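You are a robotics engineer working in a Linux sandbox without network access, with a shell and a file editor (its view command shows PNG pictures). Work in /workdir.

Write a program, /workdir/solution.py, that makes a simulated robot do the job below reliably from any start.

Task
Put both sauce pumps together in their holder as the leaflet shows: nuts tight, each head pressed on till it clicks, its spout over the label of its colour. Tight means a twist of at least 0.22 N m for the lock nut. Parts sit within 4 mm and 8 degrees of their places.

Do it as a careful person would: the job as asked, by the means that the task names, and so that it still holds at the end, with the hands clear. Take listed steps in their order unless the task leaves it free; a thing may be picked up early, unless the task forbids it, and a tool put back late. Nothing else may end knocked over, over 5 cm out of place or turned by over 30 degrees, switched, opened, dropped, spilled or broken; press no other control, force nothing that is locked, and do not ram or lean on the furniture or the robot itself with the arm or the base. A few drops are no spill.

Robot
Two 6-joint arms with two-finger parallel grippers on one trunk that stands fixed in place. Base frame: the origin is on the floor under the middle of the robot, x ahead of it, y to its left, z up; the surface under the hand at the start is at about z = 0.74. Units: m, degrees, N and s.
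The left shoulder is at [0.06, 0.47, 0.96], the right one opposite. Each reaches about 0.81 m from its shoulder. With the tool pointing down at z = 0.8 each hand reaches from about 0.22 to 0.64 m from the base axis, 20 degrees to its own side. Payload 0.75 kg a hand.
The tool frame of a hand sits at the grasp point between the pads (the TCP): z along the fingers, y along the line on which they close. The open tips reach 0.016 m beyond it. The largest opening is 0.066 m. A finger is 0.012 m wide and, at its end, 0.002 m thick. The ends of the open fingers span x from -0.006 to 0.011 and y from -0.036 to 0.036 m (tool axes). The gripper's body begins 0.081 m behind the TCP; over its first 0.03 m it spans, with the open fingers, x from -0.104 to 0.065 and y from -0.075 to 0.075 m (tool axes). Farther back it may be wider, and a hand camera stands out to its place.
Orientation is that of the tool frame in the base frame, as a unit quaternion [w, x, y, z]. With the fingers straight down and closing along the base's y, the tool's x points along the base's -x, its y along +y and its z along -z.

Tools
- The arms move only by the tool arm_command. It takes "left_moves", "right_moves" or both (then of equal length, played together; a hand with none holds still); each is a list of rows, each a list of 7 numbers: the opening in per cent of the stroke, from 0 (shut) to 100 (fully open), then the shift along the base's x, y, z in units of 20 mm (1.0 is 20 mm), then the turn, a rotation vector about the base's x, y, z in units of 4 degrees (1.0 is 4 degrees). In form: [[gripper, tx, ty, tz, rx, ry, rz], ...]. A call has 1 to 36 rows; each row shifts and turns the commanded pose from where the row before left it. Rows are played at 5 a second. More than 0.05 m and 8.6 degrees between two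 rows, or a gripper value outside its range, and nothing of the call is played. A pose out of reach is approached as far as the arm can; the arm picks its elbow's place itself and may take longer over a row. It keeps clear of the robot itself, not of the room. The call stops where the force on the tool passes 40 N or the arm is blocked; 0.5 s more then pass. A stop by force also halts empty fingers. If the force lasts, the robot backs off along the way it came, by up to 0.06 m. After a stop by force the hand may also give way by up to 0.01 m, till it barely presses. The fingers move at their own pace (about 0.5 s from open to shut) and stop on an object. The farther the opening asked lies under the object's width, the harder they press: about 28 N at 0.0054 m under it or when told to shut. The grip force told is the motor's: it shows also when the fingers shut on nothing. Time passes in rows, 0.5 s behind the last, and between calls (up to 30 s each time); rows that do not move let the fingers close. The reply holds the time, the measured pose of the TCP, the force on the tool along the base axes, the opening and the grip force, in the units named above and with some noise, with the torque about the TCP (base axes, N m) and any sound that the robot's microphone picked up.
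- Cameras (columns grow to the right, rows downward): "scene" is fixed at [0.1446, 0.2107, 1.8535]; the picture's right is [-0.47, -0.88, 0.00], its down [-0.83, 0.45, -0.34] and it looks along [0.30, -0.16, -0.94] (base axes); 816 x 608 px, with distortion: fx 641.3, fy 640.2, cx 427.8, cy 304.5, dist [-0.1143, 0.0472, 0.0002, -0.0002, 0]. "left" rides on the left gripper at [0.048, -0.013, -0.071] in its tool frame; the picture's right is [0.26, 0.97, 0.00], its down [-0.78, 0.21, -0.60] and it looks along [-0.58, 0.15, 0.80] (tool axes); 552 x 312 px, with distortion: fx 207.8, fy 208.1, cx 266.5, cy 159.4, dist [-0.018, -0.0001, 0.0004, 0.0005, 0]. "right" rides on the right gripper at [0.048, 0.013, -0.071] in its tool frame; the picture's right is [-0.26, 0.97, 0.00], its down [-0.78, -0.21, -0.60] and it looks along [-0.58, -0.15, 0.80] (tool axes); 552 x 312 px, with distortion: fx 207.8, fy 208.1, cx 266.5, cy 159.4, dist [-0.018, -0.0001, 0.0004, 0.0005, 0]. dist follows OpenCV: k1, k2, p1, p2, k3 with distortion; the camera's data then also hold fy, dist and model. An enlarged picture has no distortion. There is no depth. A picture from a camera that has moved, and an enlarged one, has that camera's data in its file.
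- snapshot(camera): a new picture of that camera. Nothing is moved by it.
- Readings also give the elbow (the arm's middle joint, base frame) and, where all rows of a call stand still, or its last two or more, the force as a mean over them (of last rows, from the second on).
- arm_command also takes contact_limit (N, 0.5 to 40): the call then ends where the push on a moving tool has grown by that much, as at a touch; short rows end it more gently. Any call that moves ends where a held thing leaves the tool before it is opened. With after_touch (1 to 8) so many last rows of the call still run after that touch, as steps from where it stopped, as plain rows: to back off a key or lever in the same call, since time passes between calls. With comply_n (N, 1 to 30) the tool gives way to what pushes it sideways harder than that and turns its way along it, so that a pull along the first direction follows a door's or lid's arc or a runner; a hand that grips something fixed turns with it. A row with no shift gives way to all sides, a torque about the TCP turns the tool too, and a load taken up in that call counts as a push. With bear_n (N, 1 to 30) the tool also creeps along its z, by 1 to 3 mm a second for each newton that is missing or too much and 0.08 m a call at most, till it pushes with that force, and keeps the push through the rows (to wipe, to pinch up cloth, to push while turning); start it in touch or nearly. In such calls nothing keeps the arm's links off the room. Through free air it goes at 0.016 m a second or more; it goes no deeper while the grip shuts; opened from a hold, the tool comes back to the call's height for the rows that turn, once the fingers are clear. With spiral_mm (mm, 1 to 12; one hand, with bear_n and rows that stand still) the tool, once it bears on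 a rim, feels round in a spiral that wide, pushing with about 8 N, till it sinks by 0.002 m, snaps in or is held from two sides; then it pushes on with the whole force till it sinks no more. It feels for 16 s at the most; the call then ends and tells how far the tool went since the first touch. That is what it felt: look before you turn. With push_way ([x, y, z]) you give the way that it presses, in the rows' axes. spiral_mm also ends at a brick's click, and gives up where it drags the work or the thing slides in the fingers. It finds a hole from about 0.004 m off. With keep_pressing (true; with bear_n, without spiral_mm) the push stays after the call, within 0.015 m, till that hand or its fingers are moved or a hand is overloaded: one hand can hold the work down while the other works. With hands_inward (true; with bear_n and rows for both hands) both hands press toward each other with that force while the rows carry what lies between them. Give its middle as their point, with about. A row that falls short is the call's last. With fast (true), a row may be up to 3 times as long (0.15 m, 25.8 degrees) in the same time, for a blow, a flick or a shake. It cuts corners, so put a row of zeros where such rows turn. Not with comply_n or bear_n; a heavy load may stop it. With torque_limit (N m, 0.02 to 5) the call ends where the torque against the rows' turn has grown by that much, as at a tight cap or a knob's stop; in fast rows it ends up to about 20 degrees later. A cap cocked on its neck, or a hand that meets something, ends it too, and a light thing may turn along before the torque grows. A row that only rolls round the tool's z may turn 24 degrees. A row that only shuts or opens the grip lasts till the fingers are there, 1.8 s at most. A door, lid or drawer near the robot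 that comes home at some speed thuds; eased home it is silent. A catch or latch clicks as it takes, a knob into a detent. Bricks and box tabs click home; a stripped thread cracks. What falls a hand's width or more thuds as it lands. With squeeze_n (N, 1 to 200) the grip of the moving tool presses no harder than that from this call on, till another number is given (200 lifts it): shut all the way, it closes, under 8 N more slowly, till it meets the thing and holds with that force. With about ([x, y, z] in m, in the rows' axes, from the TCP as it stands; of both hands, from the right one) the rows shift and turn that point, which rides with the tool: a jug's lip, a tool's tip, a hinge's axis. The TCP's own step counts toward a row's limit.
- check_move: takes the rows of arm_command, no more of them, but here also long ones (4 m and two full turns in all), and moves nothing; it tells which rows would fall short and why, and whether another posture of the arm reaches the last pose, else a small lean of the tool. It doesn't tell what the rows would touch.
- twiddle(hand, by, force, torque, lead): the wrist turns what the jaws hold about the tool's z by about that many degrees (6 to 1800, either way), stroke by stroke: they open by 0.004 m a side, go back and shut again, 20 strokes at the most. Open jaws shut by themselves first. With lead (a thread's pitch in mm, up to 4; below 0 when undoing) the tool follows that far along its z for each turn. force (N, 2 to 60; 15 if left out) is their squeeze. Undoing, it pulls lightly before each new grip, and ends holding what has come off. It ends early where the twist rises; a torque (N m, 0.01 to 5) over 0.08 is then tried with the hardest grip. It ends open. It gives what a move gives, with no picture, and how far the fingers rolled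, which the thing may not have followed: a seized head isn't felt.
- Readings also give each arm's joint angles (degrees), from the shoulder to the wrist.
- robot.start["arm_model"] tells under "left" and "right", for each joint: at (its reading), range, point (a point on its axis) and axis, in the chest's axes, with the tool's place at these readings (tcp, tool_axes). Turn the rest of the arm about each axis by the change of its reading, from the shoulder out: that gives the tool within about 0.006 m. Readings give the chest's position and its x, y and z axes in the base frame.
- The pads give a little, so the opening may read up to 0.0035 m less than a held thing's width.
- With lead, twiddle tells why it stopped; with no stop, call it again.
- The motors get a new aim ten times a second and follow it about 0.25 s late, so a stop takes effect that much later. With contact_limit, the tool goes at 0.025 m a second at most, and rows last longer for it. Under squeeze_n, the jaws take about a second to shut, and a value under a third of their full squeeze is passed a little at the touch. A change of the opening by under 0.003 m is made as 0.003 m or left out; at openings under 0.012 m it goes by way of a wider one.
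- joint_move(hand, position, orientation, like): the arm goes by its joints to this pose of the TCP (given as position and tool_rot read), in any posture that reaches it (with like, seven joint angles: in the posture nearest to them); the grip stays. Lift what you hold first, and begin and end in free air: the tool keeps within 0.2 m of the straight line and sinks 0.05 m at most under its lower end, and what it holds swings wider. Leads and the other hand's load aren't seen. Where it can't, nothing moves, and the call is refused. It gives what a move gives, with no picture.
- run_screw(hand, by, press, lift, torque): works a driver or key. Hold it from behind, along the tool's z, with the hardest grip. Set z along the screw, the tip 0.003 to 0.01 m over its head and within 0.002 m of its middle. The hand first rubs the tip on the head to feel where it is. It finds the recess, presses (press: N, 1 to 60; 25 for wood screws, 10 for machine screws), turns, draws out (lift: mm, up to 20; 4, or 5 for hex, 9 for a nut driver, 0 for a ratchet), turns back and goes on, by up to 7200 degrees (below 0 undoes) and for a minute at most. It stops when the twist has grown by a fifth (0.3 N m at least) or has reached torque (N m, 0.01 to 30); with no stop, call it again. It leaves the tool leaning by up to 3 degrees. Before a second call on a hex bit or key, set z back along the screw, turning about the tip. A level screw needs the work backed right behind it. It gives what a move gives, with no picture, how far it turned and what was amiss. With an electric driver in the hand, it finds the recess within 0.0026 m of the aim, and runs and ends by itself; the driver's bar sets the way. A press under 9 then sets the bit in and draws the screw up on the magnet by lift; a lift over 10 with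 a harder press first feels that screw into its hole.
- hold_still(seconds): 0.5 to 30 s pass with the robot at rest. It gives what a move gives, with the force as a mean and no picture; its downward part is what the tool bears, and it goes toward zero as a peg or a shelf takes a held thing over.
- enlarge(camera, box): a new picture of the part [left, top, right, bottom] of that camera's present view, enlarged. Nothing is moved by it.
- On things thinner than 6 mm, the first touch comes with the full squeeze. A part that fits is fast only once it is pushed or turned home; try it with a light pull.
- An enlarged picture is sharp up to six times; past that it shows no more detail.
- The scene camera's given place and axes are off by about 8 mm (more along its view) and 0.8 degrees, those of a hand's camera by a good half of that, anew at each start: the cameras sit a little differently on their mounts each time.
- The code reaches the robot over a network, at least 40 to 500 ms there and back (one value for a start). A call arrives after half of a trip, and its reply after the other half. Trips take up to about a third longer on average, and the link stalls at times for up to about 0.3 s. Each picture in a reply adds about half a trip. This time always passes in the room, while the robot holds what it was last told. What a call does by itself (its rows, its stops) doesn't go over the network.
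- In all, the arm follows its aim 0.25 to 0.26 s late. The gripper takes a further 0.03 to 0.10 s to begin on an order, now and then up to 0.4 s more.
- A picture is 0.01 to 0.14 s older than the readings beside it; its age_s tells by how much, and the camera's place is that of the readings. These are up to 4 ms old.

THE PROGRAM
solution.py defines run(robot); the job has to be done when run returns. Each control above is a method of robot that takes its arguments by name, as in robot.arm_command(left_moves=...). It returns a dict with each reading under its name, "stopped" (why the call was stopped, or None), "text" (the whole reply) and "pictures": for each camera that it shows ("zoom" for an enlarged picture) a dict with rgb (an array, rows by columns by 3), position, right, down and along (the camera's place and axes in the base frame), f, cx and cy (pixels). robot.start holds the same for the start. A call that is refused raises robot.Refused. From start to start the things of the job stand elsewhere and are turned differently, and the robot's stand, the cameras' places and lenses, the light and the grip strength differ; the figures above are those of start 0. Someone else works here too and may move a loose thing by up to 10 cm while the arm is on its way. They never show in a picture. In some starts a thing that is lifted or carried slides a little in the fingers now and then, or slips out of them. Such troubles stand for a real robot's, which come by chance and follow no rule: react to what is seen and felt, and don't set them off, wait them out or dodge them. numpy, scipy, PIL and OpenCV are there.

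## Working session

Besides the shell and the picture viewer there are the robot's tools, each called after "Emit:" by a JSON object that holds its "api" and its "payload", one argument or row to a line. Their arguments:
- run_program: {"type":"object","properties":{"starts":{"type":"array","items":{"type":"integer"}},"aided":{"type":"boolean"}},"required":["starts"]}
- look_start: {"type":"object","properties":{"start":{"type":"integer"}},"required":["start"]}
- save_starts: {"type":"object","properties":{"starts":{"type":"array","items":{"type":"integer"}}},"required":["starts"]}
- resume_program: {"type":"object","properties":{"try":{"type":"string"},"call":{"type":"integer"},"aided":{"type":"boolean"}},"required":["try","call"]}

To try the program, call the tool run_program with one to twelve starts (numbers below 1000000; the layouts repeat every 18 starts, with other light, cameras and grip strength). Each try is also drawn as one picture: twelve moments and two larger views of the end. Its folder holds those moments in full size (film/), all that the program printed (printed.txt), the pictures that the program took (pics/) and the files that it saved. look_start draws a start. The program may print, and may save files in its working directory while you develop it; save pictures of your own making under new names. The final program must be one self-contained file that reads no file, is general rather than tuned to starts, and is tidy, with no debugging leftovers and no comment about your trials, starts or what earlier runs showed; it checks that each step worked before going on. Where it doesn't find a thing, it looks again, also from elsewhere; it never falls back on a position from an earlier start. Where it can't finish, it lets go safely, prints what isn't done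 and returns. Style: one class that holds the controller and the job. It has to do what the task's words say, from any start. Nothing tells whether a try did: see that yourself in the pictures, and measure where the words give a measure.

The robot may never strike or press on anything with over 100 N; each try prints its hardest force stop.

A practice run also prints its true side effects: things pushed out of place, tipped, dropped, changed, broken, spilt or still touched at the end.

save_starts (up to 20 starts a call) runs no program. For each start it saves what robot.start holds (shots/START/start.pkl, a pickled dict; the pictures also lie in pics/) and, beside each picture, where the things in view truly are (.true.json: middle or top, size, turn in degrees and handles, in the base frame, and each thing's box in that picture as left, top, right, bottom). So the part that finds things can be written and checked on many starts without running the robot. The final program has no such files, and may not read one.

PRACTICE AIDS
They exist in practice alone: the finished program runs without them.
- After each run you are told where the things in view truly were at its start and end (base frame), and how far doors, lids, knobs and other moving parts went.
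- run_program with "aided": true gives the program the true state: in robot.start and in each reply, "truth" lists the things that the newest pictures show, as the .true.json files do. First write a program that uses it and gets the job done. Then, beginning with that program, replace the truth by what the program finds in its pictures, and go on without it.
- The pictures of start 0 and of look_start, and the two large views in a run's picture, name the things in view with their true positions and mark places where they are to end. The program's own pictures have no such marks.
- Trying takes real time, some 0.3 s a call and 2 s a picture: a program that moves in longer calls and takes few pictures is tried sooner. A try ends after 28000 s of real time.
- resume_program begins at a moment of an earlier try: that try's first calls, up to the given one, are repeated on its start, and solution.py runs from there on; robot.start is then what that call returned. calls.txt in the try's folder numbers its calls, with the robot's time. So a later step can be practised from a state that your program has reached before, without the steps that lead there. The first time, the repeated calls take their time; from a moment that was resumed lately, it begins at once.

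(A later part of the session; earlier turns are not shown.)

```bash
cd /workdir && cat src/a_geom.py src/b_shapes.py
```

```text
"""Put two sauce pumps together in their holder.

The hand cameras fit edge models of the parts. One Kalman filter holds the parts' poses together
with what is wrong in the arms' readings and in the cameras' mounts. The left hand sets in jars
and covers, the right hand everything else. Lengths are in metres and angles in radians.
"""
from functools import lru_cache
from itertools import groupby, product
from types import SimpleNamespace as Record

import cv2
import numpy as np
from scipy.linalg import block_diag
from scipy.spatial.transform import Rotation

DEG = np.pi / 180
UP = np.array([0., 0., 1.])
JOINTS = [0, 1, 3, 4, 5, 6]
TABLE, TRAY = .74, .745
SEEN = .6


# ---------------------------------------------------------------- geometry

def turn(vector):
    return Rotation.from_rotvec(vector).as_matrix()


def pose(p=(0, 0, 0), R=None, yaw=0.):
    T = np.eye(4)
    T[:3, :3] = turn(UP * yaw) if R is None else R
    T[:3, 3] = p
    return T


def inv(T):
    return pose(-T[:3, :3].T @ T[:3, 3], T[:3, :3].T)


def apply(T, P):
    return np.asarray(P, float) @ T[:3, :3].T + T[:3, 3]


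def norm(v):
    return np.linalg.norm(v, axis=-1)


def unit(v):
    return v / np.maximum(norm(v), 1e-12)[..., None]


def wrap(angle, period=2 * np.pi):
    return (angle + period / 2) % period - period / 2


def heading(angle):
    return np.stack([np.cos(angle), np.sin(angle), 0 * angle], -1)


def bearing(v):
    return np.arctan2(v[1], v[0])


def lean(T):
    """How far the frame's z is from upright."""
    return np.arccos(np.clip(T[2, 2], -1, 1))


def raised(T, height):
    return pose(UP * height) @ T


def small(step):
    """The motion made of the shift step[:3] and the turn step[3:]."""
    return pose(step[:3], turn(step[3:]))


def about(pivot, step):
    """The same, turning about pivot."""
    return pose(pivot) @ small(step) @ pose(-pivot)


def gap(T, F):
    """The shift and turn that take the frame F to T."""
    return np.r_[T[:3, 3] - F[:3, 3], Rotation.from_matrix(T[:3, :3] @ F[:3, :3].T).as_rotvec()]


def between(A, B, s):
    return about(A[:3, 3], s * gap(B, A)) @ A


def lever(T, pivot):
    """Takes a small motion in the frame T to the same motion in base axes about pivot."""
    R = T[:3, :3]
    return np.block([[R, np.cross(R.T, pivot - T[:3, 3]).T], [np.zeros((3, 3)), R]])


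def aimed(point, yaw, tilt, depth=0.):
    """The tool pose that points down, tilted toward yaw, with point that far beyond its TCP."""
    R = turn(UP * yaw) @ turn([0, np.pi - tilt, 0])
    return pose(np.asarray(point, float) - depth * R[:, 2], R)


def facing(G):
    """The yaw of such a tool pose."""
    return bearing(G[:3, 1]) - np.pi / 2


def eased(n):
    """n steps up to 1, short at both ends."""
    s = np.arange(1, n + 1) / n
    return s * s * (3 - 2 * s)


def best(options):
    """Of pairs of a cost and a choice, the cheapest choice."""
    return min(options, key=lambda option: option[0])[1]


# ---------------------------------------------------------------- the arms

def chain(arm, q):
    """The tool pose at the joint angles q, with a point on each joint's axis and the axes."""
    M, points, axes = np.eye(4), [], []
    for point, axis, R in zip(arm.points, arm.axes, turn(arm.axes * (q - arm.rest)[:, None])):
        points.append(apply(M, point))
        axes.append(M[:3, :3] @ axis)
        M = M @ pose(point - R @ point, R)
    return M @ arm.tool, np.array(points), np.array(axes)


def jacobian(points, axes, pivot):
    return np.c_[np.cross(axes, pivot - points), axes].T


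def solve(arm, T, q):
    """Joint angles near q that give the tool pose T."""
    for _ in range(20):
        F, points, axes = chain(arm, q)
        J, miss = jacobian(points, axes, F[:3, 3]), gap(T, F)
        if norm(miss) < 1e-6:
            break
        step = np.linalg.solve(J.T @ J + 1e-6 * np.eye(6), J.T @ miss)
        q = q + step / max(1, abs(step).max() / .3)
    return q


def loads(arm, q):
    """Roughly the torque of the arm's own weight on each joint."""
    T, points, axes = chain(arm, q)
    weights = ((points[1:3].mean(0), 8, 2), (points[[2, 4]].mean(0), 7, 4), (apply(T, [0, 0, -.11]), 9, 6))
    return sum(-w * jacobian(points, axes, at)[2] * (np.arange(6) < carriers) for at, w, carriers in weights)


def stretch(arm, T):
    """How far the wrist is from the shoulder at the tool pose T."""
    return norm(apply(T, [0, 0, -.2]) - arm.points[1])


# ---------------------------------------------------------------- models of the parts
# A model is a list of pieces. Wires give edges: a sharp edge has no radius, a round rod shows two
# outlines. Solids hide what is behind them, bulk is only in the way. Spots have a known colour.

def wire(points, tangents, radius=0.):
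    points = np.array(points, float)
    return [('wire', np.c_[points, unit(np.broadcast_to(tangents, points.shape)), np.full(len(points), radius)])]


def line(a, b, radius=0., spacing=.006):
    a, b = np.array(a, float), np.array(b, float)
    n = max(2, int(norm(b - a) / spacing))
    return wire(a + np.outer((np.arange(n) + .5) / n, b - a), b - a, radius)


def frame(x, y0, y1, z, shift=0., spacing=.006, trim=0., radius=0.):
    corners = np.array([(shift - x, y0, z), (shift + x, y0, z), (shift + x, y1, z), (shift - x, y1, z)])
    sides = zip(corners, np.roll(corners, 1, 0))
    return sum((line(a + trim * unit(b - a), b - trim * unit(b - a), radius, spacing) for a, b in sides), [])


def square(half, z, shift=0., **options):
    return frame(half, -half, half, z, shift, **options)


def ring(radius, z, n=32):
    a = np.arange(n) * 2 * np.pi / n
    return wire(radius * heading(a) + UP * z, heading(a + np.pi / 2))


def block(x0, x1, y0, y1, z0, z1):
    return [('solid', np.c_[np.r_[np.eye(3), -np.eye(3)], [x1, y1, z1, -x0, -y0, -z0]])]


def rod(radius, z0, z1, spacing=.005):
    sides = np.c_[heading(np.arange(20) * np.pi / 10), np.full(20, .985 * radius)]
    outline = line(UP * z0, UP * z1, radius, spacing) if spacing else []
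    return outline + [('solid', np.r_[sides, [[0, 0, 1, z1], [0, 0, -1, -z0]]])]


def spots(colour, radius, z, n=8):
    return [(colour, radius * heading(np.arange(n) * 2 * np.pi / n) + UP * z)]


def bulk(pieces):
    return [('bulk', data) for _, data in pieces]


def model(pieces, period=0., big=False, sunk=0., rough=.00015, wiry=False):
    """The part looks the same after a turn of period; one without a period is round.

    A stand on the tray may hide it up to the height sunk. Its edges are true to about rough.
    Of a wiry part only the outline counts."""
    def of(*kinds):
        return [data for kind, data in pieces if kind in kinds]
    wires = np.concatenate([np.zeros((0, 7)), *of('wire')])
    return Record(wires=wires, extent=norm(wires[:, :3]).max(initial=.016), solids=of('solid'), balls=of('ball'),
                  bulk=of('solid', 'bulk'), period=period, big=big, sunk=sunk, rough=rough, wiry=wiry,
                  spots=[piece for piece in pieces if piece[0] not in ('wire', 'solid', 'ball', 'bulk')])


def holder_model():
    pieces = frame(.122, -.0615, .0615, .095) + frame(.122, -.1155, -.0615, .012)
    pieces += frame(.122, -.1155, .0615, 0, spacing=.012) + block(-.122, .122, -.1155, .0615, 0, .012)
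    pieces += block(-.122, .122, .047, .0615, 0, .095) + block(-.122, .122, -.0615, -.047, 0, .095)
    pieces += block(-.013, .013, -.06, .06, 0, .095)
    for side in (-1, 1):
        pieces += square(.047, .095, .06 * side) + block(*sorted((.107 * side, .122 * side)), -.06, .06, 0, .095)
        for y in (-.0615, .0615):
            pieces += line((.122 * side, y, .012), (.122 * side, y, .095), 0, .008)
    return model(pieces, 2 * np.pi, big=True, rough=.0003)


def jar_model():
    pieces = square(.044, .1088, trim=.004, radius=.0013) + square(.0435, 0, trim=.005)
    pieces += block(-.047, .047, -.047, .047, .106, .1086)
    for corner in heading(np.arange(1, 8, 2) * np.pi / 4) * 2 ** .5:
        pieces += line(.0405 * corner + UP * .003, .0423 * corner + UP * .108, .003, .01)
    sides = np.c_[heading(np.arange(8) * np.pi / 4)[:, :2], [-.0164, -.0232] * 4, [.0435, .0603] * 4]
    pieces += [('solid', np.r_[sides, [[0, 0, 1, .108], [0, 0, -1, 0]]])]
    return model(pieces + spots('pale', .04, .11) + spots('pale', .04, .03), np.pi / 2, big=True, rough=.0003)


def cover_model():
    pieces = square(.0485, .012) + square(.0485, .0086) + block(-.0485, .0485, -.0485, .0485, .0086, .012)
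    pieces += ring(.021, .03) + ring(.0176, .0307) + rod(.021, .012, .0303, .004) + block(-.041, .041, -.041, .041, 0, .01)
    return model(pieces + spots('pale', .038, .012), np.pi / 2, big=True, rough=.0002)


def head_model(colour):
    pieces = ring(.0193, .014) + ring(.0193, .0235) + ring(.0155, .0278) + ring(.013, 0, 24)
    pieces += rod(.0193, .014, .0235, .003) + rod(.0155, .0235, .0278, 0) + rod(.013, 0, .014, .003)
    pieces += line((.023, 0, .0188), (.066, 0, .017), .0049, .003) + line((.0805, 0, .012), (.0835, 0, .004), .0049, .003)
    pieces += spots(colour, .012, .027) + [(colour, np.linspace((.025, 0, .018), (.075, 0, .016), 8))]
    return model(pieces + bulk(block(0, .088, -.005, .005, .002, .024)), 2 * np.pi)


def finger_lines(width, side):
    """Corners of a finger's tip and the ways its four edges run back from there, in the tool frame."""
    tip = np.array([[-2.45, 0, 18.3], [7.35, 0, 18.3], [7.35, 2.4, 18.3], [-2.45, 2.4, 18.3]]) / 1000
    back = np.array([[-.358, .097, -1], [.193, .097, -1], [.193, .437, -1], [-.358, .437, -1]])
    return (tip + [0, width / 2, 0]) * [1, side, 1], back * [1, side, 1]


def finger_hulls(width):
    """Corners of the convex pieces that make up the fingers."""
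    hulls = []
    for side in (-1, 1):
        tip, back = finger_lines(width, side)
        knuckle = [(x, side * (width / 2 + y), z) for x, z in ((.0195, -.034), (.021, -.058)) for y in (.008, .036)]
        hulls += [np.r_[tip, tip + .075 * back], np.r_[knuckle, tip + .045 * back, tip + .075 * back]]
    return hulls


def fingers_model(width):
    pieces = []
    for side in (-1, 1):
        tip, back = finger_lines(width, side)
        pieces += line(tip[0], tip[1], 0, .0012)
        for i in (0, 2):
            pieces += line(tip[i] + .002 * back[i], tip[i] + .04 * back[i], 0, .002)
    return model(pieces)


MODELS = {
    'holder': holder_model(),
    'jar': jar_model(),
    'cover': cover_model(),
    'barrel': model(ring(.0205, .126) + ring(.0205, .117) + ring(.0125, .1257) + rod(.016, .005, .117, .008) + rod(.013, 0, .005, 0)
                    + rod(.0205, .117, .126, .003) + spots('pale', .0175, .126) + spots('black', .004, .126), sunk=.016),
    'ball': model([('ball', (.008, .008))] + spots('orange', .003, .01) + bulk(rod(.008, 0, .016, 0))),
    'spring': model(ring(.012, .0595, 24) + ring(.012, .0005, 24) + rod(.012, .001, .059, .003)
                    + spots('pale', .009, .04) + spots('pale', .009, .02), rough=.0004, wiry=True),
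    'plunger': model(ring(.0125, .017, 20) + ring(.005, .1, 10) + rod(.0125, 0, .017, .004) + rod(.005, .017, .1)
                     + spots('pale', .009, .017) + [('pale', np.linspace(UP * .02, UP * .1, 8))], sunk=.01),
    'nut': model(ring(.0257, .025) + ring(.026, 0) + rod(.026, 0, .025, .004) + spots('black', .018, .025)),
    'collar': model(ring(.011, .0134, 24) + ring(.011, 0, 24) + ring(.0054, .0132, 12) + rod(.011, 0, .0134, .003)
                    + spots('green', .008, .014)),
    'red head': head_model('red'),
    'yellow head': head_model('yellow'),
}
LABELS = {x: np.array([(x + dx, -.062, z) for dx in np.linspace(-.03, .03, 7) for z in (.055, .065, .075)]) for x in (-.06, .06)}
DRIP_TRAY = model(frame(.122, -.1155, -.0615, .012) + line((-.122, -.1155, 0), (.122, -.1155, 0)))


@lru_cache
def hand_points(width):
    """Points on the outside of a hand, in its tool frame."""
    points = []
    for side in (-1, 1):
        tip, back = finger_lines(width, side)
        for s in (0, .008, .016, .025, .035, .05, .065, .08):
            corners = tip + s * back
            points += [corners, (corners + np.roll(corners, 1, 0)) / 2]
    body = np.meshgrid(np.linspace(-.104, .04, 8), np.linspace(-.075, .075, 9), [-.081, -.11, -.15])
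    camera = np.meshgrid([.045, .066], [-.023, 0, .023], [-.068, -.09])
    return np.concatenate(points + [np.stack(grid, -1).reshape(-1, 3) for grid in (body, camera)])


def shape_points(shape):
    return outline(shape, np.array([1., 0, 0]))[0]


def clearance(P, bodies):
    """Roughly how near the points come to the bodies, up to 0.05."""
    least = .05
    for shape, T in bodies:
        near = apply(inv(T), P[norm(P - T[:3, 3]) < shape.extent + .05])
        for planes in shape.bulk if len(near) else ():
            least = (near @ planes[:, :3].T - planes[:, 3]).max(1).min(initial=least)
    return least


def outline(shape, eye):
    """Points and tangents of the model's edges as seen from eye, all in its own frame."""
    P, D, r = shape.wires[:, :3], shape.wires[:, 3:6], shape.wires[:, 6:]
    for radius, z in shape.balls:
        view = unit(eye - UP * z)
        flat = unit(np.cross(view, [.3, .5, .1]))
        a = np.arange(16)[:, None] * np.pi / 16
        P, D = np.tile(UP * z, (16, 1)), flat * np.cos(a) + np.cross(view, flat) * np.sin(a)
        r = np.full((16, 1), radius)
    toward = eye - P - ((eye - P) * D).sum(1, keepdims=True) * D
    k = np.minimum(r / np.maximum(norm(toward), 1e-6)[:, None], 1)
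    middle, aside = P + r * k * unit(toward), r * np.sqrt(1 - k * k) * np.cross(D, unit(toward))
    thick = r[:, 0] > 0
    return np.r_[middle + aside, (middle - aside)[thick]], np.r_[D, D[thick]]


def hidden(shape, P, eye):
    """Which points lie behind the model's solids, all in its own frame."""
    covered = np.zeros(len(P), bool)
    for planes in shape.solids:
        a, b = (X @ planes[:, :3].T - planes[:, 3] + .0004 for X in (P, eye))
        s = a / np.where(a == b, 1, a - b)
        enter, leave = np.where((a > 0) & (b <= 0), s, 0).max(1), np.where((a <= 0) & (b > 0), s, 1).min(1)
        covered |= (enter < leave) & ~((a > 0) & (b > 0)).any(1)
    return covered


def unhidden(P, eye, bodies):
    keep = np.ones(len(P), bool)
    for shape, T in bodies:
        back = inv(T)
        keep[keep] = ~hidden(shape, apply(back, P[keep]), apply(back, eye))
    return keep


def in_the_way(shape, T, P, eye):
    """Whether the model at T hides any of the points."""
    ray = P.mean(0) - eye
    aside = T[:3, 3] - eye - ray * np.clip((T[:3, 3] - eye) @ ray / (ray @ ray), 0, 1)
    return norm(aside) < shape.extent + norm(P - P.mean(0)).max() and not unhidden(P, eye, [(shape, T)]).all()


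def edges(shape, T, eye, others=(), floor=-1.):
    """The edges of the model at T that show from eye, above the height floor in its own frame."""
    own_eye = apply(inv(T), eye)
    P, D = outline(shape, own_eye)
    keep = P[:, 2] >= floor
    if shape.wiry:
        keep &= (P[:, 2] < P[:, 2].max()) | (((own_eye - P) * P)[:, :2].sum(1) < 0)
    P, D = apply(T, P[keep]), D[keep] @ T[:3, :3].T
    keep = unhidden(P, eye, [(shape, T), *others])
    return P[keep], D[keep]
```

```bash
cd /workdir && cat src/c_vision.py
```

```text
# ---------------------------------------------------------------- pictures
# A view holds an undistorted picture, its lens, its camera's pose T and the pixels behind fingers.

def camera_pose(picture):
    axes = np.array([picture[key] for key in ('right', 'down', 'along')]).T
    return pose(picture['position'], Rotation.from_matrix(axes).as_matrix())


def new_view(picture):
    rgb = np.ascontiguousarray(picture['rgb'], np.uint8)
    return Record(rgb=rgb, image=rgb.astype(np.float32), size=np.array(rgb.shape[1::-1]), f=picture['f'],
                  centre=np.array([picture['cx'], picture['cy']]) - .5, T=camera_pose(picture),
                  blind=bordered(np.zeros(rgb.shape[:2], np.uint8)), maps={})


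def bordered(blind):
    return np.pad(blind[2:-2, 2:-2], 2, constant_values=1)


def project(view, P):
    c = (P - view.T[:3, 3]) @ view.T[:3, :3]
    return view.centre + view.f * c[..., :2] / np.maximum(c[..., 2:], 1e-4)


def pixels(view, uv):
    """Rows and columns of the pixels uv. What lies outside the picture falls on its blind border."""
    return tuple(np.clip(uv[..., i] + .5, 0, view.size[i] - 1).astype(int) for i in (1, 0))


def shows(view, uv):
    return view.blind[pixels(view, uv)] == 0


def across(view, P, D):
    """Directions in the picture at right angles to the edges."""
    d = unit(project(view, P + 1e-4 * D) - project(view, P))
    return np.stack([d[..., 1], -d[..., 0]], -1)


def blank_out(view, corners, margin):
    """Mark the outline of a convex body as blind."""
    depth = apply(inv(view.T), corners)[:, 2]
    if depth.min() > .003:
        hull = cv2.convexHull(np.clip(project(view, corners), -2e4, 2e4).astype(np.int32))
        cv2.fillConvexPoly(view.blind, hull, 1)
        cv2.polylines(view.blind, [hull], True, 1, 3 + int(2 * margin * view.f / depth.max()))


def colour_map(view, name):
    """How well each pixel has the named colour, from 0 to 255."""
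    if name not in view.maps:
        hue, rich, bright = cv2.split(cv2.cvtColor(view.image / 255, cv2.COLOR_RGB2HSV))
        dark = bright < .42 * np.percentile(bright[view.blind == 0], 70)
        bands = {'red': (-20, 11, .55), 'orange': (9, 32, .62), 'yellow': (33, 62, .6), 'green': (85, 170, .35),
                 'blue': (-170, -125, .3)}
        masks = {key: ((hue - low) % 360 < high - low) & (rich > least) & (bright > .12)
                 for key, (low, high, least) in bands.items()}
        masks['pale'] = ~np.any(list(masks.values()), 0) & ~dark
        masks['black'] = dark
        view.maps.update({key: cv2.GaussianBlur(255 * mask.astype(np.uint8), (0, 0), 1) for key, mask in masks.items()})
    return view.maps[name]


def softened(view):
    """The view blurred till the wires of a distant spring run together."""
    return Record(**{**vars(view), 'image': cv2.GaussianBlur(view.image, (0, 0), 1.3), 'maps': {}})


def filled(view, T):
    """A coarser view in which the wires of a spring near T run together into a plain patch."""
    foot, top = project(view, apply(T, [UP * .01, UP * .05]))
    width = view.f * .024 / norm(apply(T, UP * .03) - view.T[:3, 3])
    if width < 35:
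        return softened(view)

    def stroke(share):
        half = int(share * norm(top - foot) / 2) + 1
        end = np.round(half * unit(top - foot)).astype(int)
        return cv2.line(np.zeros((2 * half + 1,) * 2, np.uint8), (half - end).tolist(), (half + end).tolist(), 1)
    wires = abs(view.image - cv2.medianBlur(view.rgb, max(5, int(width / 4) | 1))).max(2)
    wires = cv2.GaussianBlur(wires, (0, 0), .7)
    patch = np.clip(wires / (4 * np.median(wires) + 3) - .5, 0, 1)
    patch = cv2.morphologyEx(cv2.morphologyEx(patch, cv2.MORPH_CLOSE, stroke(.22)), cv2.MORPH_OPEN, stroke(.5))
    k = 1 + int(width / 45)
    size = view.size // k
    patch = cv2.resize(100 * patch[:size[1] * k, :size[0] * k], size.tolist(), interpolation=cv2.INTER_AREA)
    return Record(image=cv2.merge([patch] * 3), size=size, f=view.f / k, centre=(view.centre + .5) / k - .5, T=view.T,
                  blind=bordered(view.blind[k // 2::k, k // 2::k][:size[1], :size[0]]), maps={})


def edge_maps(view, blur):
    """For each of 12 directions, how near each pixel is to an edge across that direction."""
    if blur not in view.maps:
        smooth = cv2.GaussianBlur(view.image, (0, 0), 1.)
        gx, gy = cv2.Sobel(smooth, -1, 1, 0) / 8, cv2.Sobel(smooth, -1, 0, 1) / 8
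        xx, xy, yy = (gx * gx).sum(2), (gx * gy).sum(2), (gy * gy).sum(2)
        angle, size = .5 * np.arctan2(2 * xy, xx - yy), np.sqrt(xx + yy)
        x, y = np.meshgrid(*[np.arange(n, dtype=np.float32) for n in view.size])
        c, s = np.cos(angle), np.sin(angle)
        crest = (size >= cv2.remap(size, x + c, y + s, 1)) & (size >= cv2.remap(size, x - c, y - s, 1))
        crest &= view.blind == 0
        floor = 2.5 * np.percentile(size, 35) + .5
        maps = np.zeros((12, *size.shape), np.uint8)
        for k in range(12):
            along = crest & (np.abs(np.cos(angle - k * np.pi / 12)) > .965)
            for level in (1, 2.5):
                far = cv2.distanceTransform((~(along & (size > level * floor))).astype(np.uint8), cv2.DIST_L2, 3)
                maps[k] += (127 * np.exp(-.5 * np.minimum(far / blur, 9) ** 2)).astype(np.uint8)
        view.maps[blur] = maps
    return view.maps[blur]


def agreement(view, uv, n, blur):
    """How well edges lie under the pixels uv, across the directions n, and which of these pixels show."""
    k = np.round(np.arctan2(n[..., 1], n[..., 0]) * 12 / np.pi).astype(int) % 12
    at = pixels(view, uv)
    seen = view.blind[at] == 0
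    return edge_maps(view, blur)[(k, *at)] * seen / 254, seen


def crossings(view, uv, n, reach):
    """Offsets and weights of the edges met along the directions n through the pixels uv."""
    s = np.arange(-reach - 3, reach + 3.1, .5)
    t = np.stack([-n[:, 1], n[:, 0]], 1)
    profile = 0
    for side in (-1.5, -.5, .5, 1.5):
        at = ((uv + side * t)[:, None] + s[:, None] * n[:, None]).astype(np.float32)
        profile = profile + cv2.remap(view.image, at, None, cv2.INTER_LINEAR, borderMode=cv2.BORDER_REPLICATE) / 4
    x = np.arange(-5, 6)
    kernel = x * np.exp(-.5 * (x / 1.6) ** 2)
    slope = norm(cv2.filter2D(profile, -1, (2 * kernel / (kernel @ x))[None]))
    a, b, c = slope[:, 4:-6], slope[:, 5:-5], slope[:, 6:-4]
    offset = s[5:-5] + .25 * np.clip((a - c) / np.minimum(a - 2 * b + c, -1e-6), -1, 1)
    floor = min(2.5 * np.percentile(slope, 25) + .5, 5.)
    weight = np.where((b >= a) & (b > c) & (b > floor), np.sqrt(b / (b + 8 * floor)), 0)
    return offset, weight * shows(view, uv[:, None] + s[5:-5, None] * n[:, None])


def flow(view, P, pivot):
    """How the pixels of the points P move with a shift and a turn about pivot."""
    c = apply(inv(view.T), P)
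    g = np.concatenate([np.tile(np.eye(2), (len(P), 1, 1)), -c[:, :2, None] / c[:, 2:, None]], 2)
    g = view.f / c[:, 2:, None] * g @ view.T[:3, :3].T
    return np.concatenate([g, np.cross((P - pivot)[:, None], g)], 2)


def settle(view, trace, pivot, spread, step, widths):
    """Draw the edges given by trace(motion) onto those of the picture, beginning at step.

    spread is the covariance of the shift and turn about pivot before this picture."""
    prior = np.linalg.inv(spread)
    for width in widths:
        P, D = trace(about(pivot, step))
        keep = shows(view, project(view, P))
        if keep.sum() < 8:
            return None
        P, D = P[keep], D[keep]
        n = across(view, P, D)
        J = np.einsum('ni,nij->nj', n, flow(view, P, pivot + step[:3]))
        offset, weight = crossings(view, project(view, P), n, np.ceil(2.5 * width + 1))
        change, trust = np.zeros(6), min(1., 40 / len(J)) / width ** 2
        for _ in range(6):
            miss = offset - (J @ change)[:, None]
            w = weight * np.exp(-.5 * (miss / width) ** 2)
            w /= w.sum(1, keepdims=True) + .12
            H = trust * J.T * w.sum(1) @ J + prior
            change = change + np.linalg.solve(H, trust * J.T @ (w * miss).sum(1) - prior @ (step + change))
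        step = step + change
    near = (weight * np.exp(-.5 * (miss / (1.2 * width)) ** 2)).max(1)
    return Record(step=step, spread=np.linalg.inv(H), count=len(J), support=np.minimum(near / .45, 1).mean(),
                  surprise=np.sqrt(step @ prior @ step))


def fit(view, trace, pivot, spread):
    """Try many placings within spread, settle the likeliest few and give the best of them."""
    P, D = trace(np.eye(4))
    keep = shows(view, project(view, P))
    if keep.sum() < 8:
        return None
    thin = slice(None, None, 1 + keep.sum() // 150)
    P, D = P[keep][thin], D[keep][thin]
    uv, n, J = project(view, P), across(view, P, D), flow(view, P, pivot)
    root, chance = np.linalg.cholesky(spread), np.random.default_rng(0)
    blur = 2. if np.sqrt(((J @ root) ** 2).sum(2).mean()) < 8 else 4.
    draws = np.r_[np.zeros((1, 6)), 1.3 * chance.standard_normal((2500, 6))]
    for scatter in (.35, .12, 0):
        value, seen = agreement(view, uv + np.einsum('nij,kj->kni', J @ root, draws), n, blur)
        merit = (value + .25 * ~seen).mean(1) - .004 * (draws ** 2).sum(1)
        draws = draws[np.argsort(-merit)[:40]]
        if scatter:
            draws = np.r_[draws, np.repeat(draws, 20, 0) + scatter * chance.standard_normal((800, 6))]
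    starts = []
    for step in draws @ root.T:
        if len(starts) < 3 and all(norm(J @ (step - other)).mean() > blur for other in starts):
            starts.append(step)
    results = [settle(view, trace, pivot, spread, step, (blur, 1.5, 1., .7)) for step in starts]
    return max(filter(None, results), key=lambda r: r.support - .004 * r.surprise ** 2, default=None)


def scan(views, shape, area, z, others=()):
    """Places and turns in area (x0, x1, y0, y1) where the upright model suits the views, best first."""
    views = [softened(view) for view in views] if shape.wiry else views
    spacing, blur = (.005, 4.) if shape.big else (.002, 2.)
    yaws = np.arange(0, shape.period, 7.5 * DEG) if shape.period else np.zeros(1)
    side = 26 * spacing
    tile = np.arange(spacing - side, side, 2 * spacing) / 2
    tile = np.stack(np.meshgrid(tile, tile, [0.]), -1).reshape(-1, 3)
    found = np.zeros((0, 5))
    for x in np.arange(area[0], area[1], side) + side / 2:
        for y in np.arange(area[2], area[3], side) + side / 2:
            middle = np.array([x, y, z])
            near = [view for view in views if shows(view, project(view, middle + tile[::45] + UP * .02)).mean() > .3]
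            near = sorted(near, key=lambda view: norm(view.T[:3, 3] - middle))[:5]
            shifts = tile[tinted(near, shape.spots[:1], pose(middle), tile) > .45]
            if near and len(shifts):
                merits = np.array([matched(near, shape, T, shifts, others, blur) * tinted(near, shape.spots, T, shifts) ** .5
                                   for T in (pose(middle, yaw=yaw) for yaw in yaws)])
                found = np.r_[found, np.c_[merits.max(0), middle + shifts, yaws[merits.argmax(0)]]]
    best = []
    while len(found) and len(best) < 10:
        merit, *place, yaw = found[found[:, 0].argmax()]
        best.append((merit, pose(place, yaw=yaw)))
        found = found[norm(found[:, 1:4] - place) > 8 * spacing]
    return best


def tinted(views, spots, T, shifts=np.zeros((1, 3))):
    """For each shift of the model, the share of its spots that have their colour in the views."""
    good, count = np.zeros(len(shifts)) + 1e-9, 0
    for view in views:
        for colour, points in spots:
            uv = project(view, apply(T, points) + shifts[:, None])
            seen = shows(view, uv)
            good, count = good + (colour_map(view, colour)[pixels(view, uv)] * seen).sum(1) / 255, count + seen.sum(1)
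    return good / (count + 1) if spots else good + 1


def matched(views, shape, T, shifts=np.zeros((1, 3)), others=(), blur=2., unseen=0.):
    """For each shift of the model, the share of its edges that the views bear out."""
    good, count = np.zeros(len(shifts)), 0
    for view in views:
        P, D = edges(shape, T, view.T[:3, 3], others, shape.sunk - 1e-6)
        thin = slice(None, None, 1 + len(P) // 80)
        P, D = P[thin], D[thin]
        if len(P):
            value, seen = agreement(view, project(view, P + shifts[:, None]), across(view, P, D), blur)
            good, count = good + value.sum(1) / len(P), count + seen.mean(1)
    return (good + .3 * unseen) / (count + .3)


def on_tray(views, shape, T):
    """Whether the model at T plainly stands on a tray: the trays are blue."""
    return tinted(views, spots('blue', .058 if shape.big else .037, 0, 16), T)[0] > .45
```

```bash
cd /workdir && sed -n 1,250p src/d_ctl.py
```

```text
# ---------------------------------------------------------------- how each part is handled

def way(guide, mouth, release, bed, rest, height, depth, gape, widths, play, tilts=(25, 20, 30, 35, 40),
        squeeze=200, grasp=.0012, fit=.001):
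    """A part meets its guide at the height mouth, is let go at release and ends at rest on its bed.

    It is gripped at its own height, depth beyond the TCP, and then parts the fingers by widths.
    Once in place it has some play: across, up, in tilt and in spin."""
    return Record(guide=guide, mouth=mouth, travel=mouth - release, bed=bed, rest=rest, height=height, depth=depth,
                  gape=gape, widths=widths, play=np.array(play) * [.001, .001, DEG, DEG], tilts=np.array(tilts) * DEG,
                  squeeze=squeeze, grasp=grasp, fit=fit)


HEAD = way('plunger', .1, .089, 'plunger', .088, .019, .012, .056, (.031, .041), (.6, 1.5, 2.5, 4), (30, 25, 35, 40), fit=.0007)
WAYS = {
    'jar': way('holder', .095, .012, 'holder', .012, .102, .004, .02, (.0008, .006), (1.1, .2, .15, 1.2),
               (20, 10, 30, 40, 50), grasp=.0015, fit=.0015),
    'cover': way('jar', .11, .099, 'jar', .101, .023, .01, .06, (.036, .044), (.8, .2, .15, 1)),
    'barrel': way('cover', .031, -.08, 'cover', -.0855, .1215, .008, .056, (.036, .043), (.5, .3, .2, 0),
                  (25, 20, 30, 35, 40, 45)),
    'ball': way('barrel', .126, .126, 'barrel', .003, .008, .0155, .03, (.011, .0175), (.5, .5, 0, 0), (0,),
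                squeeze=10, grasp=.0006, fit=.0015),
    'spring': way('barrel', .126, .098, 'barrel', .028, .05, .008, .04, (.018, .027), (.5, .5, .3, 0), squeeze=10),
    'plunger': way('barrel', .126, .09, 'barrel', .088, .06, .006, .026, (.006, .012), (.3, 1, 1, 0)),
    'nut': way('plunger', .079, .022, 'cover', .0295, .016, .01, .066, (.046, .054), (.5, .7, .4, 0), fit=.0007),
    'collar': way('plunger', .1, .048, 'plunger', .043, .009, .0145, .04, (.017, .024), (.4, .7, .7, 0),
                  grasp=.0008, fit=.0007),
    'red head': HEAD,
    'yellow head': HEAD,
}
STEPS = ('jar', 'cover', 'barrel', 'ball', 'spring', 'plunger', 'nut', 'collar', 'head')
SEARCH_ORDER = ('jar', 'cover', 'barrel', 'nut', 'ball', 'collar', 'red head', 'yellow head', 'plunger', 'spring')
PITCH, NUT_TIGHT, TWIST = .003, .0205, .32
SPOUT_WAY, SPOUT_ASIDE = -np.pi / 2, 45 * DEG
WALLS = ([((x, y, .088), np.pi / 2) for x in (-.1145, 0, .1145) for y in (-.025, 0, .025)]
         + [((x, y, .088), 0.) for x in (-.08, -.06, -.04, .04, .06, .08) for y in (-.054, .054)])

# How far a thing may unexpectedly have moved: across, up, in tilt and in spin.
SLIDE = (.003, .005, 4 * DEG, 3 * DEG)
STILL = (.0005, .0005, 1 * DEG, .5 * DEG)
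NUDGE = (.002, .0005, .3 * DEG, 2 * DEG)
STUCK = (.002, .006, 2.5 * DEG, 3 * DEG)

REACH = .598
STRAY = np.square([.0015] * 3 + [.3 * DEG] * 3)
SAGGING = [1, 2, 4]
BAND = np.array([.22, .75, .65, .22, .3, .3]) * DEG
FINEST_STEP = np.array([.015, .03, .05, .08, .06, .15]) * DEG
STIFFNESS = np.array([43, 265, 227, 10.4, 37, 10.4])
PAD, FINGERTIP = np.array([.002, 0, 0]), np.array([.0068, 0, .0183])
WORKTOP = (.22, .72, -.62, .62)
SURVEY = ((.24, .47, 1.03, 0, 0), (.25, .27, 1.03, -15, 0), (.27, .16, 1.02, 60, 5), (.36, .10, 1.02, 55, 18),
          (.40, .16, 1.03, 25, 12), (.44, .30, 1.01, 20, 28), (.42, .38, 1.03, -5, 10), (.36, .22, 1.02, -65, 5))
SURVEY_SHIFTS = (0., .03, -.03)


# ---------------------------------------------------------------- the controller and the job

class PumpFitter:
    """Sees, moves and does the job. A step that goes wrong raises RuntimeError and is tried again."""

    def __init__(self, robot):
        self.robot = robot
        self.doubt = np.zeros((0, 0))
        self.things, self.pumps, self.done, self.sounds = [], [], [], ''
        self.arms = self.left, self.right = self.new_arm('left', 1), self.new_arm('right', -1)
        self.read(robot.start)

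    # ------------------------------------------------------------ what is known, and how well

    def new_slot(self, sigmas):
        first = len(self.doubt)
        self.doubt = block_diag(self.doubt, np.diag(np.square(sigmas)))
        return np.arange(first, len(self.doubt))

    def new_arm(self, name, side):
        start = self.robot.start
        given, picture = start['arm_model'][name], start['pictures'][name]
        chest = pose(start['chest position'], Rotation.from_matrix(np.array(start['chest axes']).T).as_matrix())
        tool = chest @ pose(given['tcp'], Rotation.from_matrix(np.array(given['tool_axes']).T).as_matrix())
        rest, mount = np.array(given['at'])[JOINTS] * DEG, inv(tool) @ camera_pose(picture)
        return Record(kind='arm', name=name, side=side, tool=tool, rest=rest, q=rest, lens=picture, given_mount=mount,
                      points=apply(chest, np.array(given['point'])[JOINTS]),
                      axes=unit(np.array(given['axis'])[JOINTS] @ chest[:3, :3].T),
                      offsets=np.zeros(6), offset_slot=self.new_slot([2.2 * DEG] * 6),
                      sag=np.zeros(6), sag_slot=self.new_slot([.2 * DEG] * 3),
                      mount=mount, mount_slot=self.new_slot([.003, .003, .008] + [.5 * DEG] * 3),
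                      stray=np.eye(4), stray_slot=self.new_slot(np.sqrt(STRAY)),
                      lag=np.zeros(6), width=.066, opening=.066, load=None, taken_at=None)

    def new_thing(self, kind, shape=None):
        """A thing's pose T is taken in the frame of what it is on: an arm, another thing or None for the base."""
        thing = Record(kind=kind, shape=shape or MODELS[kind], T=np.eye(4), on=None, slot=self.new_slot([0] * 6),
                       lost=True, home=None)
        self.things.append(thing)
        return thing

    def reset(self, slot, variances, keep=0.):
        self.doubt[slot] *= keep
        self.doubt[:, slot] *= keep
        self.doubt[slot, slot] += variances

    def suppose(self, thing, T, slack, on=None):
        """Take the thing to be at T, give or take slack, whatever was known of it."""
        thing.T, thing.on, thing.lost = inv(self.where(on)) @ T, on, False
        self.loosen(thing, slack, 0.)

    def loosen(self, thing, slack, keep=1.):
        across, up, tilt, spin = slack
        self.reset(thing.slot, np.square([across, across, up, tilt, tilt, spin * bool(thing.shape.period)]), keep)

    def jostle(self, pump, keep=.6):
        """The holder may have been nudged, and the parts in it may have moved within their play."""
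        self.loosen(self.holder, (.0007, .0001, .03 * DEG, .3 * DEG))
        for part in pump.parts.values():
            if part.home is not None:
                if 'head' in part.kind:
                    part.home = pose(part.home[:3, 3], yaw=bearing(part.T[:, 0]))
                part.T = between(part.home, part.T, keep)
                self.loosen(part, np.sqrt(1 - keep ** 2) * WAYS[part.kind].play, keep)

    def forget_stray(self, arm, keep=0.):
        """The part of an arm's error that no constant explains fades as its posture changes."""
        arm.stray = small(keep * gap(arm.stray, np.eye(4)))
        self.reset(arm.stray_slot, (1 - keep ** 2) * STRAY, keep)

    def remember(self):
        return self.doubt.copy(), [(item, dict(vars(item))) for item in (*self.arms, *self.things)]

    def recall(self, memory):
        self.doubt = memory[0].copy()
        for item, state in memory[1]:
            vars(item).update(state)

    def correct(self, change):
        for arm in self.arms:
            arm.offsets = arm.offsets + change[arm.offset_slot]
            arm.sag = arm.sag + change[arm.sag_slot] @ np.eye(6)[SAGGING]
            arm.mount = arm.mount @ small(change[arm.mount_slot])
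            arm.stray = arm.stray @ small(change[arm.stray_slot])
        for thing in self.things:
            thing.T = thing.T @ small(change[thing.slot])

    def bias(self, arm, q):
        return arm.offsets + arm.sag * loads(arm, q)

    def tool(self, arm, q=None):
        """Where the tool truly is."""
        q = arm.q if q is None else q
        return chain(arm, q + self.bias(arm, q))[0] @ arm.stray

    def where(self, item):
        if item is None:
            return np.eye(4)
        return self.tool(item) if item.kind == 'arm' else self.where(item.on) @ item.T

    def tool_sway(self, arm, q, pivot):
        """How the tool's pose, taken about pivot, depends on all the unknowns."""
        T, points, axes = chain(arm, q + self.bias(arm, q))
        J = np.zeros((6, len(self.doubt)))
        J[:, arm.offset_slot] = jacobian(points, axes, pivot)
        J[:, arm.sag_slot] = (J[:, arm.offset_slot] * loads(arm, q))[:, SAGGING]
        J[:, arm.stray_slot] = lever(T, pivot)
        return J

    def seen_sway(self, view, thing, pivot):
        """The same for a thing's pose as the view shows it."""
        J = -self.tool_sway(view.arm, view.q, pivot)
        J[:, view.arm.mount_slot] = -lever(view.T, pivot)
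        while thing is not None and thing.kind != 'arm':
            J[:, thing.slot] = lever(self.where(thing), pivot)
            thing = thing.on
        return J if thing is None else J + self.tool_sway(thing, thing.q, pivot)

    # ------------------------------------------------------------ seeing

    def other(self, arm):
        return self.left if arm is self.right else self.right

    def photograph(self, arm, points=None, finest=.00018):
        """A picture by the arm's camera, enlarged round the points if there are any."""
        lens = arm.lens
        size = np.array(lens['rgb'].shape[1::-1], float)
        low, high = np.zeros(2), size
        if points is not None:
            c = apply(inv(self.tool(arm) @ arm.mount), points)
            slope = np.clip(c[:, :2] / np.maximum(c[:, 2:], .01), -1.4, 1.4)
            uv = lens['f'] * slope * (1 + lens['dist'][0] * norm(slope)[:, None] ** 2) + [lens['cx'], lens['cy']]
            share = max((np.ptp(uv, axis=0) / size).max(), finest * lens['f'] / max(np.median(c[:, 2]), .01), 1 / 6)
            half = size * min(share, 1) / 2
            middle = np.clip((uv.min(0) + uv.max(0)) / 2, half, size - half)
            low, high = middle - half, middle + half
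        reply = self.robot.enlarge(camera=arm.name, box=[int(round(v)) for v in (*low, *high)])
        view = new_view(reply['pictures']['zoom'])
        self.moved(arm, solve(arm, view.T @ inv(arm.given_mount), arm.q))
        view.arm, view.q = arm, arm.q
        self.place_view(view)
        for hand in self.arms:
            for corners in finger_hulls(hand.width):
                blank_out(view, apply(self.tool(hand), corners), .0006 if hand is arm else .002)
        return view

    def place_view(self, view):
        view.T = self.tool(view.arm, view.q) @ view.arm.mount
        return view

    def bodies(self, but=()):
        return [(thing.shape, self.where(thing)) for thing in self.things
                if not thing.lost and all(thing is not other for other in but)]

    def measure(self, view, thing):
        """Fit the thing in the view, within what is known of both."""
        T, eye = self.where(thing), self.place_view(view).T[:3, 3]
        floor = thing.shape.sunk - 1e-6 if thing.on is None else -1.
        P, _ = edges(thing.shape, T, eye, floor=floor)
        if not len(P):
            return None
        others = [(shape, F) for shape, F in self.bodies([thing]) if in_the_way(shape, F, P, eye)]
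        P = P[unhidden(P, eye, others)]
        if len(P) < 12:
            return None
        pivot, size, rough = P.mean(0), norm(P - P.mean(0)).max() + .001, thing.shape.rough
        J, ray = self.seen_sway(view, thing, pivot), pivot - eye
        blur = block_diag(np.outer(ray, ray) * (.004 + .7 * rough / size) ** 2 + np.eye(3) * rough ** 2,
                          np.eye(3) * (rough / size + .001) ** 2)
        before = J @ self.doubt @ J.T + blur
        view = filled(view, T) if thing.shape.wiry else view
        result = fit(view, lambda M: edges(thing.shape, M @ T, eye, others, floor), pivot, before)
        if result is None or result.count < 12 or result.surprise > 5:
            return None
        result.J, result.before, result.merit = J, before, result.support - .006 * result.surprise ** 2
        return result

    def sight(self, view, thing, loose=None, slack=None):
        """Fit the thing in the view and learn from a good fit. Gives the share of its edges that show.

        Where the fit is doubtful, try also whether the thing loose has moved by as much as slack."""
        result = self.measure(view, thing)
        if loose is not None and (result is None or result.merit < .88):
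            known = self.doubt.copy()
            self.loosen(loose, slack)
            if thing.on is not view.arm:
                self.reset(view.arm.stray_slot, 2 * STRAY, 1.)
            moved = self.measure(view, thing)
            if moved and moved.count >= 20 and moved.merit > max(result.merit + .05 if result else 0, SEEN):
                log('      moved', thing.kind, result and (round(float(result.support), 2), round(float(result.surprise), 1)))
                result = moved
            else:
                self.doubt = known
        self.last_fit = result
```

```bash
cd /workdir && sed -n 251,480p src/d_ctl.py
```

```text
        if result is None:
            return 0.
        if result.support >= SEEN:
            gain = np.linalg.solve(result.before, result.J @ self.doubt).T
            self.correct(gain @ result.step)
            self.doubt -= gain @ (result.before - result.spread) @ gain.T
        return result.support

    def look(self, arm, things, points=None, slack=None, margin=.012):
        """Take a picture of the things and fit them. Tells of each whether it was seen.

        With slack, the last of them may be that far from where it is thought to be."""
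        if points is None:
            points = np.concatenate([self.points_of(thing) for thing in things])
        view = self.view = self.photograph(arm, (points[:, None] + margin * np.r_[np.eye(3), -np.eye(3)]).reshape(-1, 3))
        seen = []
        for thing in things:
            if slack is not None and thing is things[-1]:
                doubt = thing, slack
            elif thing.on is not None and thing.on.kind == 'arm':
                doubt = thing, SLIDE if thing.on is arm else STILL
            else:
                doubt = thing if thing.on is None else self.holder, NUDGE
            before = self.where(thing)  # log
            seen.append(self.sight(view, thing, *doubt) >= SEEN)
            log_look(self, arm, thing, before)
        save(self, view)
        return seen

    def points_of(self, thing):
        return apply(self.where(thing), shape_points(thing.shape))

    def find_mount(self, arm):
        """Learn where the camera sits from the outline of its own fingers."""
        fingers = self.new_thing('fingers', fingers_model(arm.width))
        fingers.on = arm
        for points in (None, self.points_of(fingers)):
            view = self.photograph(arm, points)
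            view.blind = bordered(0 * view.blind)
            level = np.percentile(view.image.max(2), 75)
            view.image = np.minimum(view.image, .5 * level) * 200 / level
            self.sight(view, fingers)
        self.things.pop()

    # ------------------------------------------------------------ moving

    def moved(self, arm, q):
        self.forget_stray(arm, np.exp(-norm((q - arm.q)[:5]) / (50 * DEG)))
        arm.lag, arm.q = arm.lag - (q - arm.q), q

    def read(self, reply):
        """Take in a reply. Position, orientation and joint angles are each rounded, so use all three."""
        weights = np.r_[[1 / .00005] * 3, [1 / (.035 * DEG)] * 9]
        for arm in self.arms:
            w, *xyz = reply[arm.name + '_tool_rot']
            T = pose(reply[arm.name + '_position'], Rotation.from_quat([*xyz, w]).as_matrix())
            q = np.array(reply[arm.name + '_joint angles'])[JOINTS] * DEG
            F, points, axes = chain(arm, q)
            J = np.r_[jacobian(points, axes, F[:3, 3]), np.eye(6)] * weights[:, None]
            self.moved(arm, q + np.linalg.lstsq(J, np.r_[gap(T, F), np.zeros(6)] * weights, rcond=None)[0])
            arm.width = reply[arm.name + '_grip_width']
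        self.stop = reply.get('stopped') or ''
        self.sounds += ' '.join(text for text in reply.get('text', '').splitlines() if text.startswith('heard'))
        log_reply(self, reply)

    def joints_for(self, arm, G, q):
        """The readings at which the tool is truly at G."""
        true = solve(arm, G @ inv(arm.stray), q + self.bias(arm, q))
        return true - self.bias(arm, true - self.bias(arm, q))

    def play(self, arm, aims, rest=1, **options):
        """Lead the arm's command through the joint angles aims."""
        rows, last = [], chain(arm, arm.q + arm.lag)[0]
        grip = float(np.clip(arm.opening / .066 * 100, 0, 100))
        for q in aims:
            T = chain(arm, q)[0]
            step, last = gap(T, last), T
            n = int(max(norm(step[:3]) / .048, norm(step[3:]) / (8.3 * DEG))) + 1
            rows += [[grip, *(step[:3] / .02 / n).tolist(), *(step[3:] / (4 * DEG) / n).tolist()]] * n
        rows += [[grip, 0, 0, 0, 0, 0, 0]] * rest
        if len(aims):
            arm.lag = aims[-1] - arm.q
        for first in range(0, len(rows), 36):
            self.read(self.robot.arm_command(**{arm.name + '_moves': rows[first:first + 36]}, **options))
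            if self.stop:
                arm.lag = np.zeros(6)
                break
        part = arm.load
        if part is not None and arm.width < WAYS[part.kind].widths[0]:
            part.T, part.on, part.lost, arm.load = self.where(part), None, True, None
            raise RuntimeError(f'the {part.kind} slipped out of the fingers')

    def path_to(self, arm, goal, q, pace, least=4):
        """Joint angles along the straight way from q to the true tool pose goal, easing in and out."""
        T, path = self.tool(arm, q), [q]
        miss = gap(goal, T)
        for s in eased(max(least, int(1.5 * max(norm(miss[:3]), norm(miss[3:]) * .3) / pace) + 1)):
            path.append(self.joints_for(arm, between(T, goal, s), path[-1]))
        return path[1:]

    def follow(self, arm, path, trust=1., resume=2, **options):
        """Take the joints along the path, going on where a held thing has only slid in the fingers.

        A joint moves only when its command leads it by its friction band, so the command is given
        that lead on the way and loses it at the end. What the joints then fall short by is put
        down to the lead, as far as trust says; it has to be 0 where something may be touched."""
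        path = np.array([arm.q, *path])
        path = np.where(abs(path - arm.q).max(0) > FINEST_STEP, path, arm.q)
        aims, lead = [], arm.lag
        for before, q in zip(path, path[1:]):
            sense = np.sign(q - before) * (abs(q - before) > 1e-6)
            new = np.where(sense != 0, sense * BAND, lead)
            if norm(new - lead) > DEG and norm(q - before) < 2 * DEG:
                aims.append(before + new)
            lead = new
            aims.append(q + lead)
        self.play(arm, aims + [q + lead, q + lead, q], rest=0, **options)
        arm.lag = arm.lag * (1 - trust * (abs(path - path[0]).max(0) > 0))
        if 'left the tool' in self.stop and resume:
            self.play(arm, [], rest=2)
            self.follow(arm, path[norm(path - arm.q).argmin():], trust, resume - 1, **options)

    def glide(self, arm, *goals, pace=.04, **options):
        """Go straight from one true tool pose to the next."""
        path = [arm.q]
        for goal in goals:
            path += self.path_to(arm, goal, path[-1], pace)
        self.follow(arm, path[1:], **options)

    def approach(self, arm, G, height=.005, **options):
        """Come down to G with each joint from the same side as ever, so that its errors repeat."""
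        q = self.joints_for(arm, G, arm.q)
        high = self.joints_for(arm, raised(G, height), q)
        sense = np.where(abs(q - high) > 10 * DEG * height, np.sign(q - high), 1)
        back = high - sense * .3 * DEG
        high = np.where(sense * (q - high) < 0, q, high)
        path = [arm.q + (back - arm.q) * s for s in (.3, .8, 1)] + [back + (high - back) * s for s in (.5, 1)]
        self.follow(arm, path + [high + (q - high) * s for s in (.35, .7, .9, 1)], **options)

    def settle_at(self, arm, goal, tolerance, tip=np.eye(4), tries=4):
        """Bring the tool to goal() till its point tip is off by less than tolerance, or twice that in height."""
        for _ in range(tries):
            miss = gap(goal() @ tip, self.tool(arm) @ tip)
            if max(norm(miss[:2]), abs(miss[2]) / 2, norm(miss[3:]) * .05) < tolerance:
                break
            self.approach(arm, goal(), trust=.9 if norm(miss[:3]) > .002 else .6)

    def bear(self, arm, q, force, point):
        """Command the soft joints so far beyond q that the tool, held there, pushes at point with force."""
        _, points, axes = chain(arm, q + self.bias(arm, q))
        first, last = arm.q + arm.lag, q + force @ jacobian(points, axes, point)[:3] / STIFFNESS
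        self.play(arm, [first + (last - first) * s for s in eased(3 + int(norm(last - first) / (3 * DEG)))], rest=2)

    def set_grip(self, arm, opening, **options):
        """Open or shut the fingers and wait till they rest."""
        arm.opening = opening
        self.play(arm, [], rest=3 + 3 * (options.get('squeeze_n', 200) < 200), **options)
        for _ in range(4 * (opening == 0)):
            before = arm.width
            self.play(arm, [])
            if abs(arm.width - before) < .0004:
                break

    # ------------------------------------------------------------ ways through the room

    def radial(self, arm, point):
        return bearing(point - arm.points[1])

    def room(self, arm, G, width=None, bodies=None):
        """How near the hand at G, with what it holds, comes to anything."""
        points = [hand_points(round(arm.opening if width is None else width, 3))]
        if arm.load is not None:
            points.append(apply(arm.load.T, shape_points(arm.load.shape)))
        return clearance(apply(G, np.concatenate(points)), self.bodies([arm.load]) if bodies is None else bodies)

    def strain(self, arm, G):
        """A cost that grows as G nears the end of the arm's reach or twists its wrist."""
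        far = stretch(arm, G)
        twist = wrap(facing(G) - self.radial(arm, G[:3, 3]))
        return ((max(far - .56, .25 - far, 0) / .03) ** 2 + 100 * (far > REACH)
                + (twist / (60 * DEG)) ** 2 + (twist / (85 * DEG)) ** 8)

    def within_reach(self, arm, G):
        out = apply(G, [0, 0, -.2]) - arm.points[1]
        return pose(-unit(out * [1, 1, 0]) * 1.1 * max(norm(out) - REACH, 0)) @ G

    def travel(self, arm, G):
        """Go to G, over whatever is in the way."""
        F, bodies = self.tool(arm), self.bodies([arm.load])
        n = 2 + int(norm(gap(G, F) * [1, 1, 1, .2, .2, .2]) / .02)
        wanted = [(s, min(.025, .02 * n * min(s, 1 - s))) for s in np.arange(1, n) / n]
        ends = [F, G]
        for z in np.arange(min(F[2, 3], G[2, 3]), 1.13, .015):
            ends = [self.within_reach(arm, raised(T, max(z - T[2, 3], 0))) for T in (F, G)]
            if all(self.room(arm, between(*ends, s), bodies=bodies) > least for s, least in wanted):
                break
        self.glide(arm, *[T for T, near in zip(ends, (F, G)) if norm(gap(T, near)) > .002], G)
        if self.stop:
            raise RuntimeError(f'the {arm.name} arm was stopped on its way')

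    def rise(self, arm, height, **options):
        self.glide(arm, self.within_reach(arm, raised(self.tool(arm), height)), **options)

    def park(self, arm):
        G = aimed((.33, .40 * arm.side, 1.04), 0, 10 * DEG)
        if norm(gap(G, self.tool(arm))[:3]) > .03:
            self.travel(arm, G)

    def watch(self, arm, point, across):
        """Have the arm's camera look at point, as nearly at right angles to the bearing across as may be."""
        bodies, options = self.bodies([self.other(arm).load]), []
        for yaw in self.radial(arm, point) + np.arange(-50, 51, 10) * DEG:
            for slope in (15 * DEG, 25 * DEG, 35 * DEG):
                eye = point + .3 * (UP * np.sin(slope) - heading(yaw) * np.cos(slope))
                G = aimed(eye, yaw, 55 * DEG - slope) @ pose(-arm.mount[:3, 3])
                ray = point + UP * .005 + np.outer(np.linspace(.15, .6, 10), eye - point)
                cost = self.strain(arm, G) + 4 * np.cos(yaw - across) ** 2 + slope
                cost += max(.03 - clearance(ray, bodies), 0) / .01 + 100 * (self.room(arm, G, .066, bodies) < .025)
                options.append((cost, G))
        G = best(options)
        if norm(gap(G, self.tool(arm)) * [1, 1, 1, .2, .2, .2]) > .02:
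            arm.opening = .066
            self.travel(arm, G)
```

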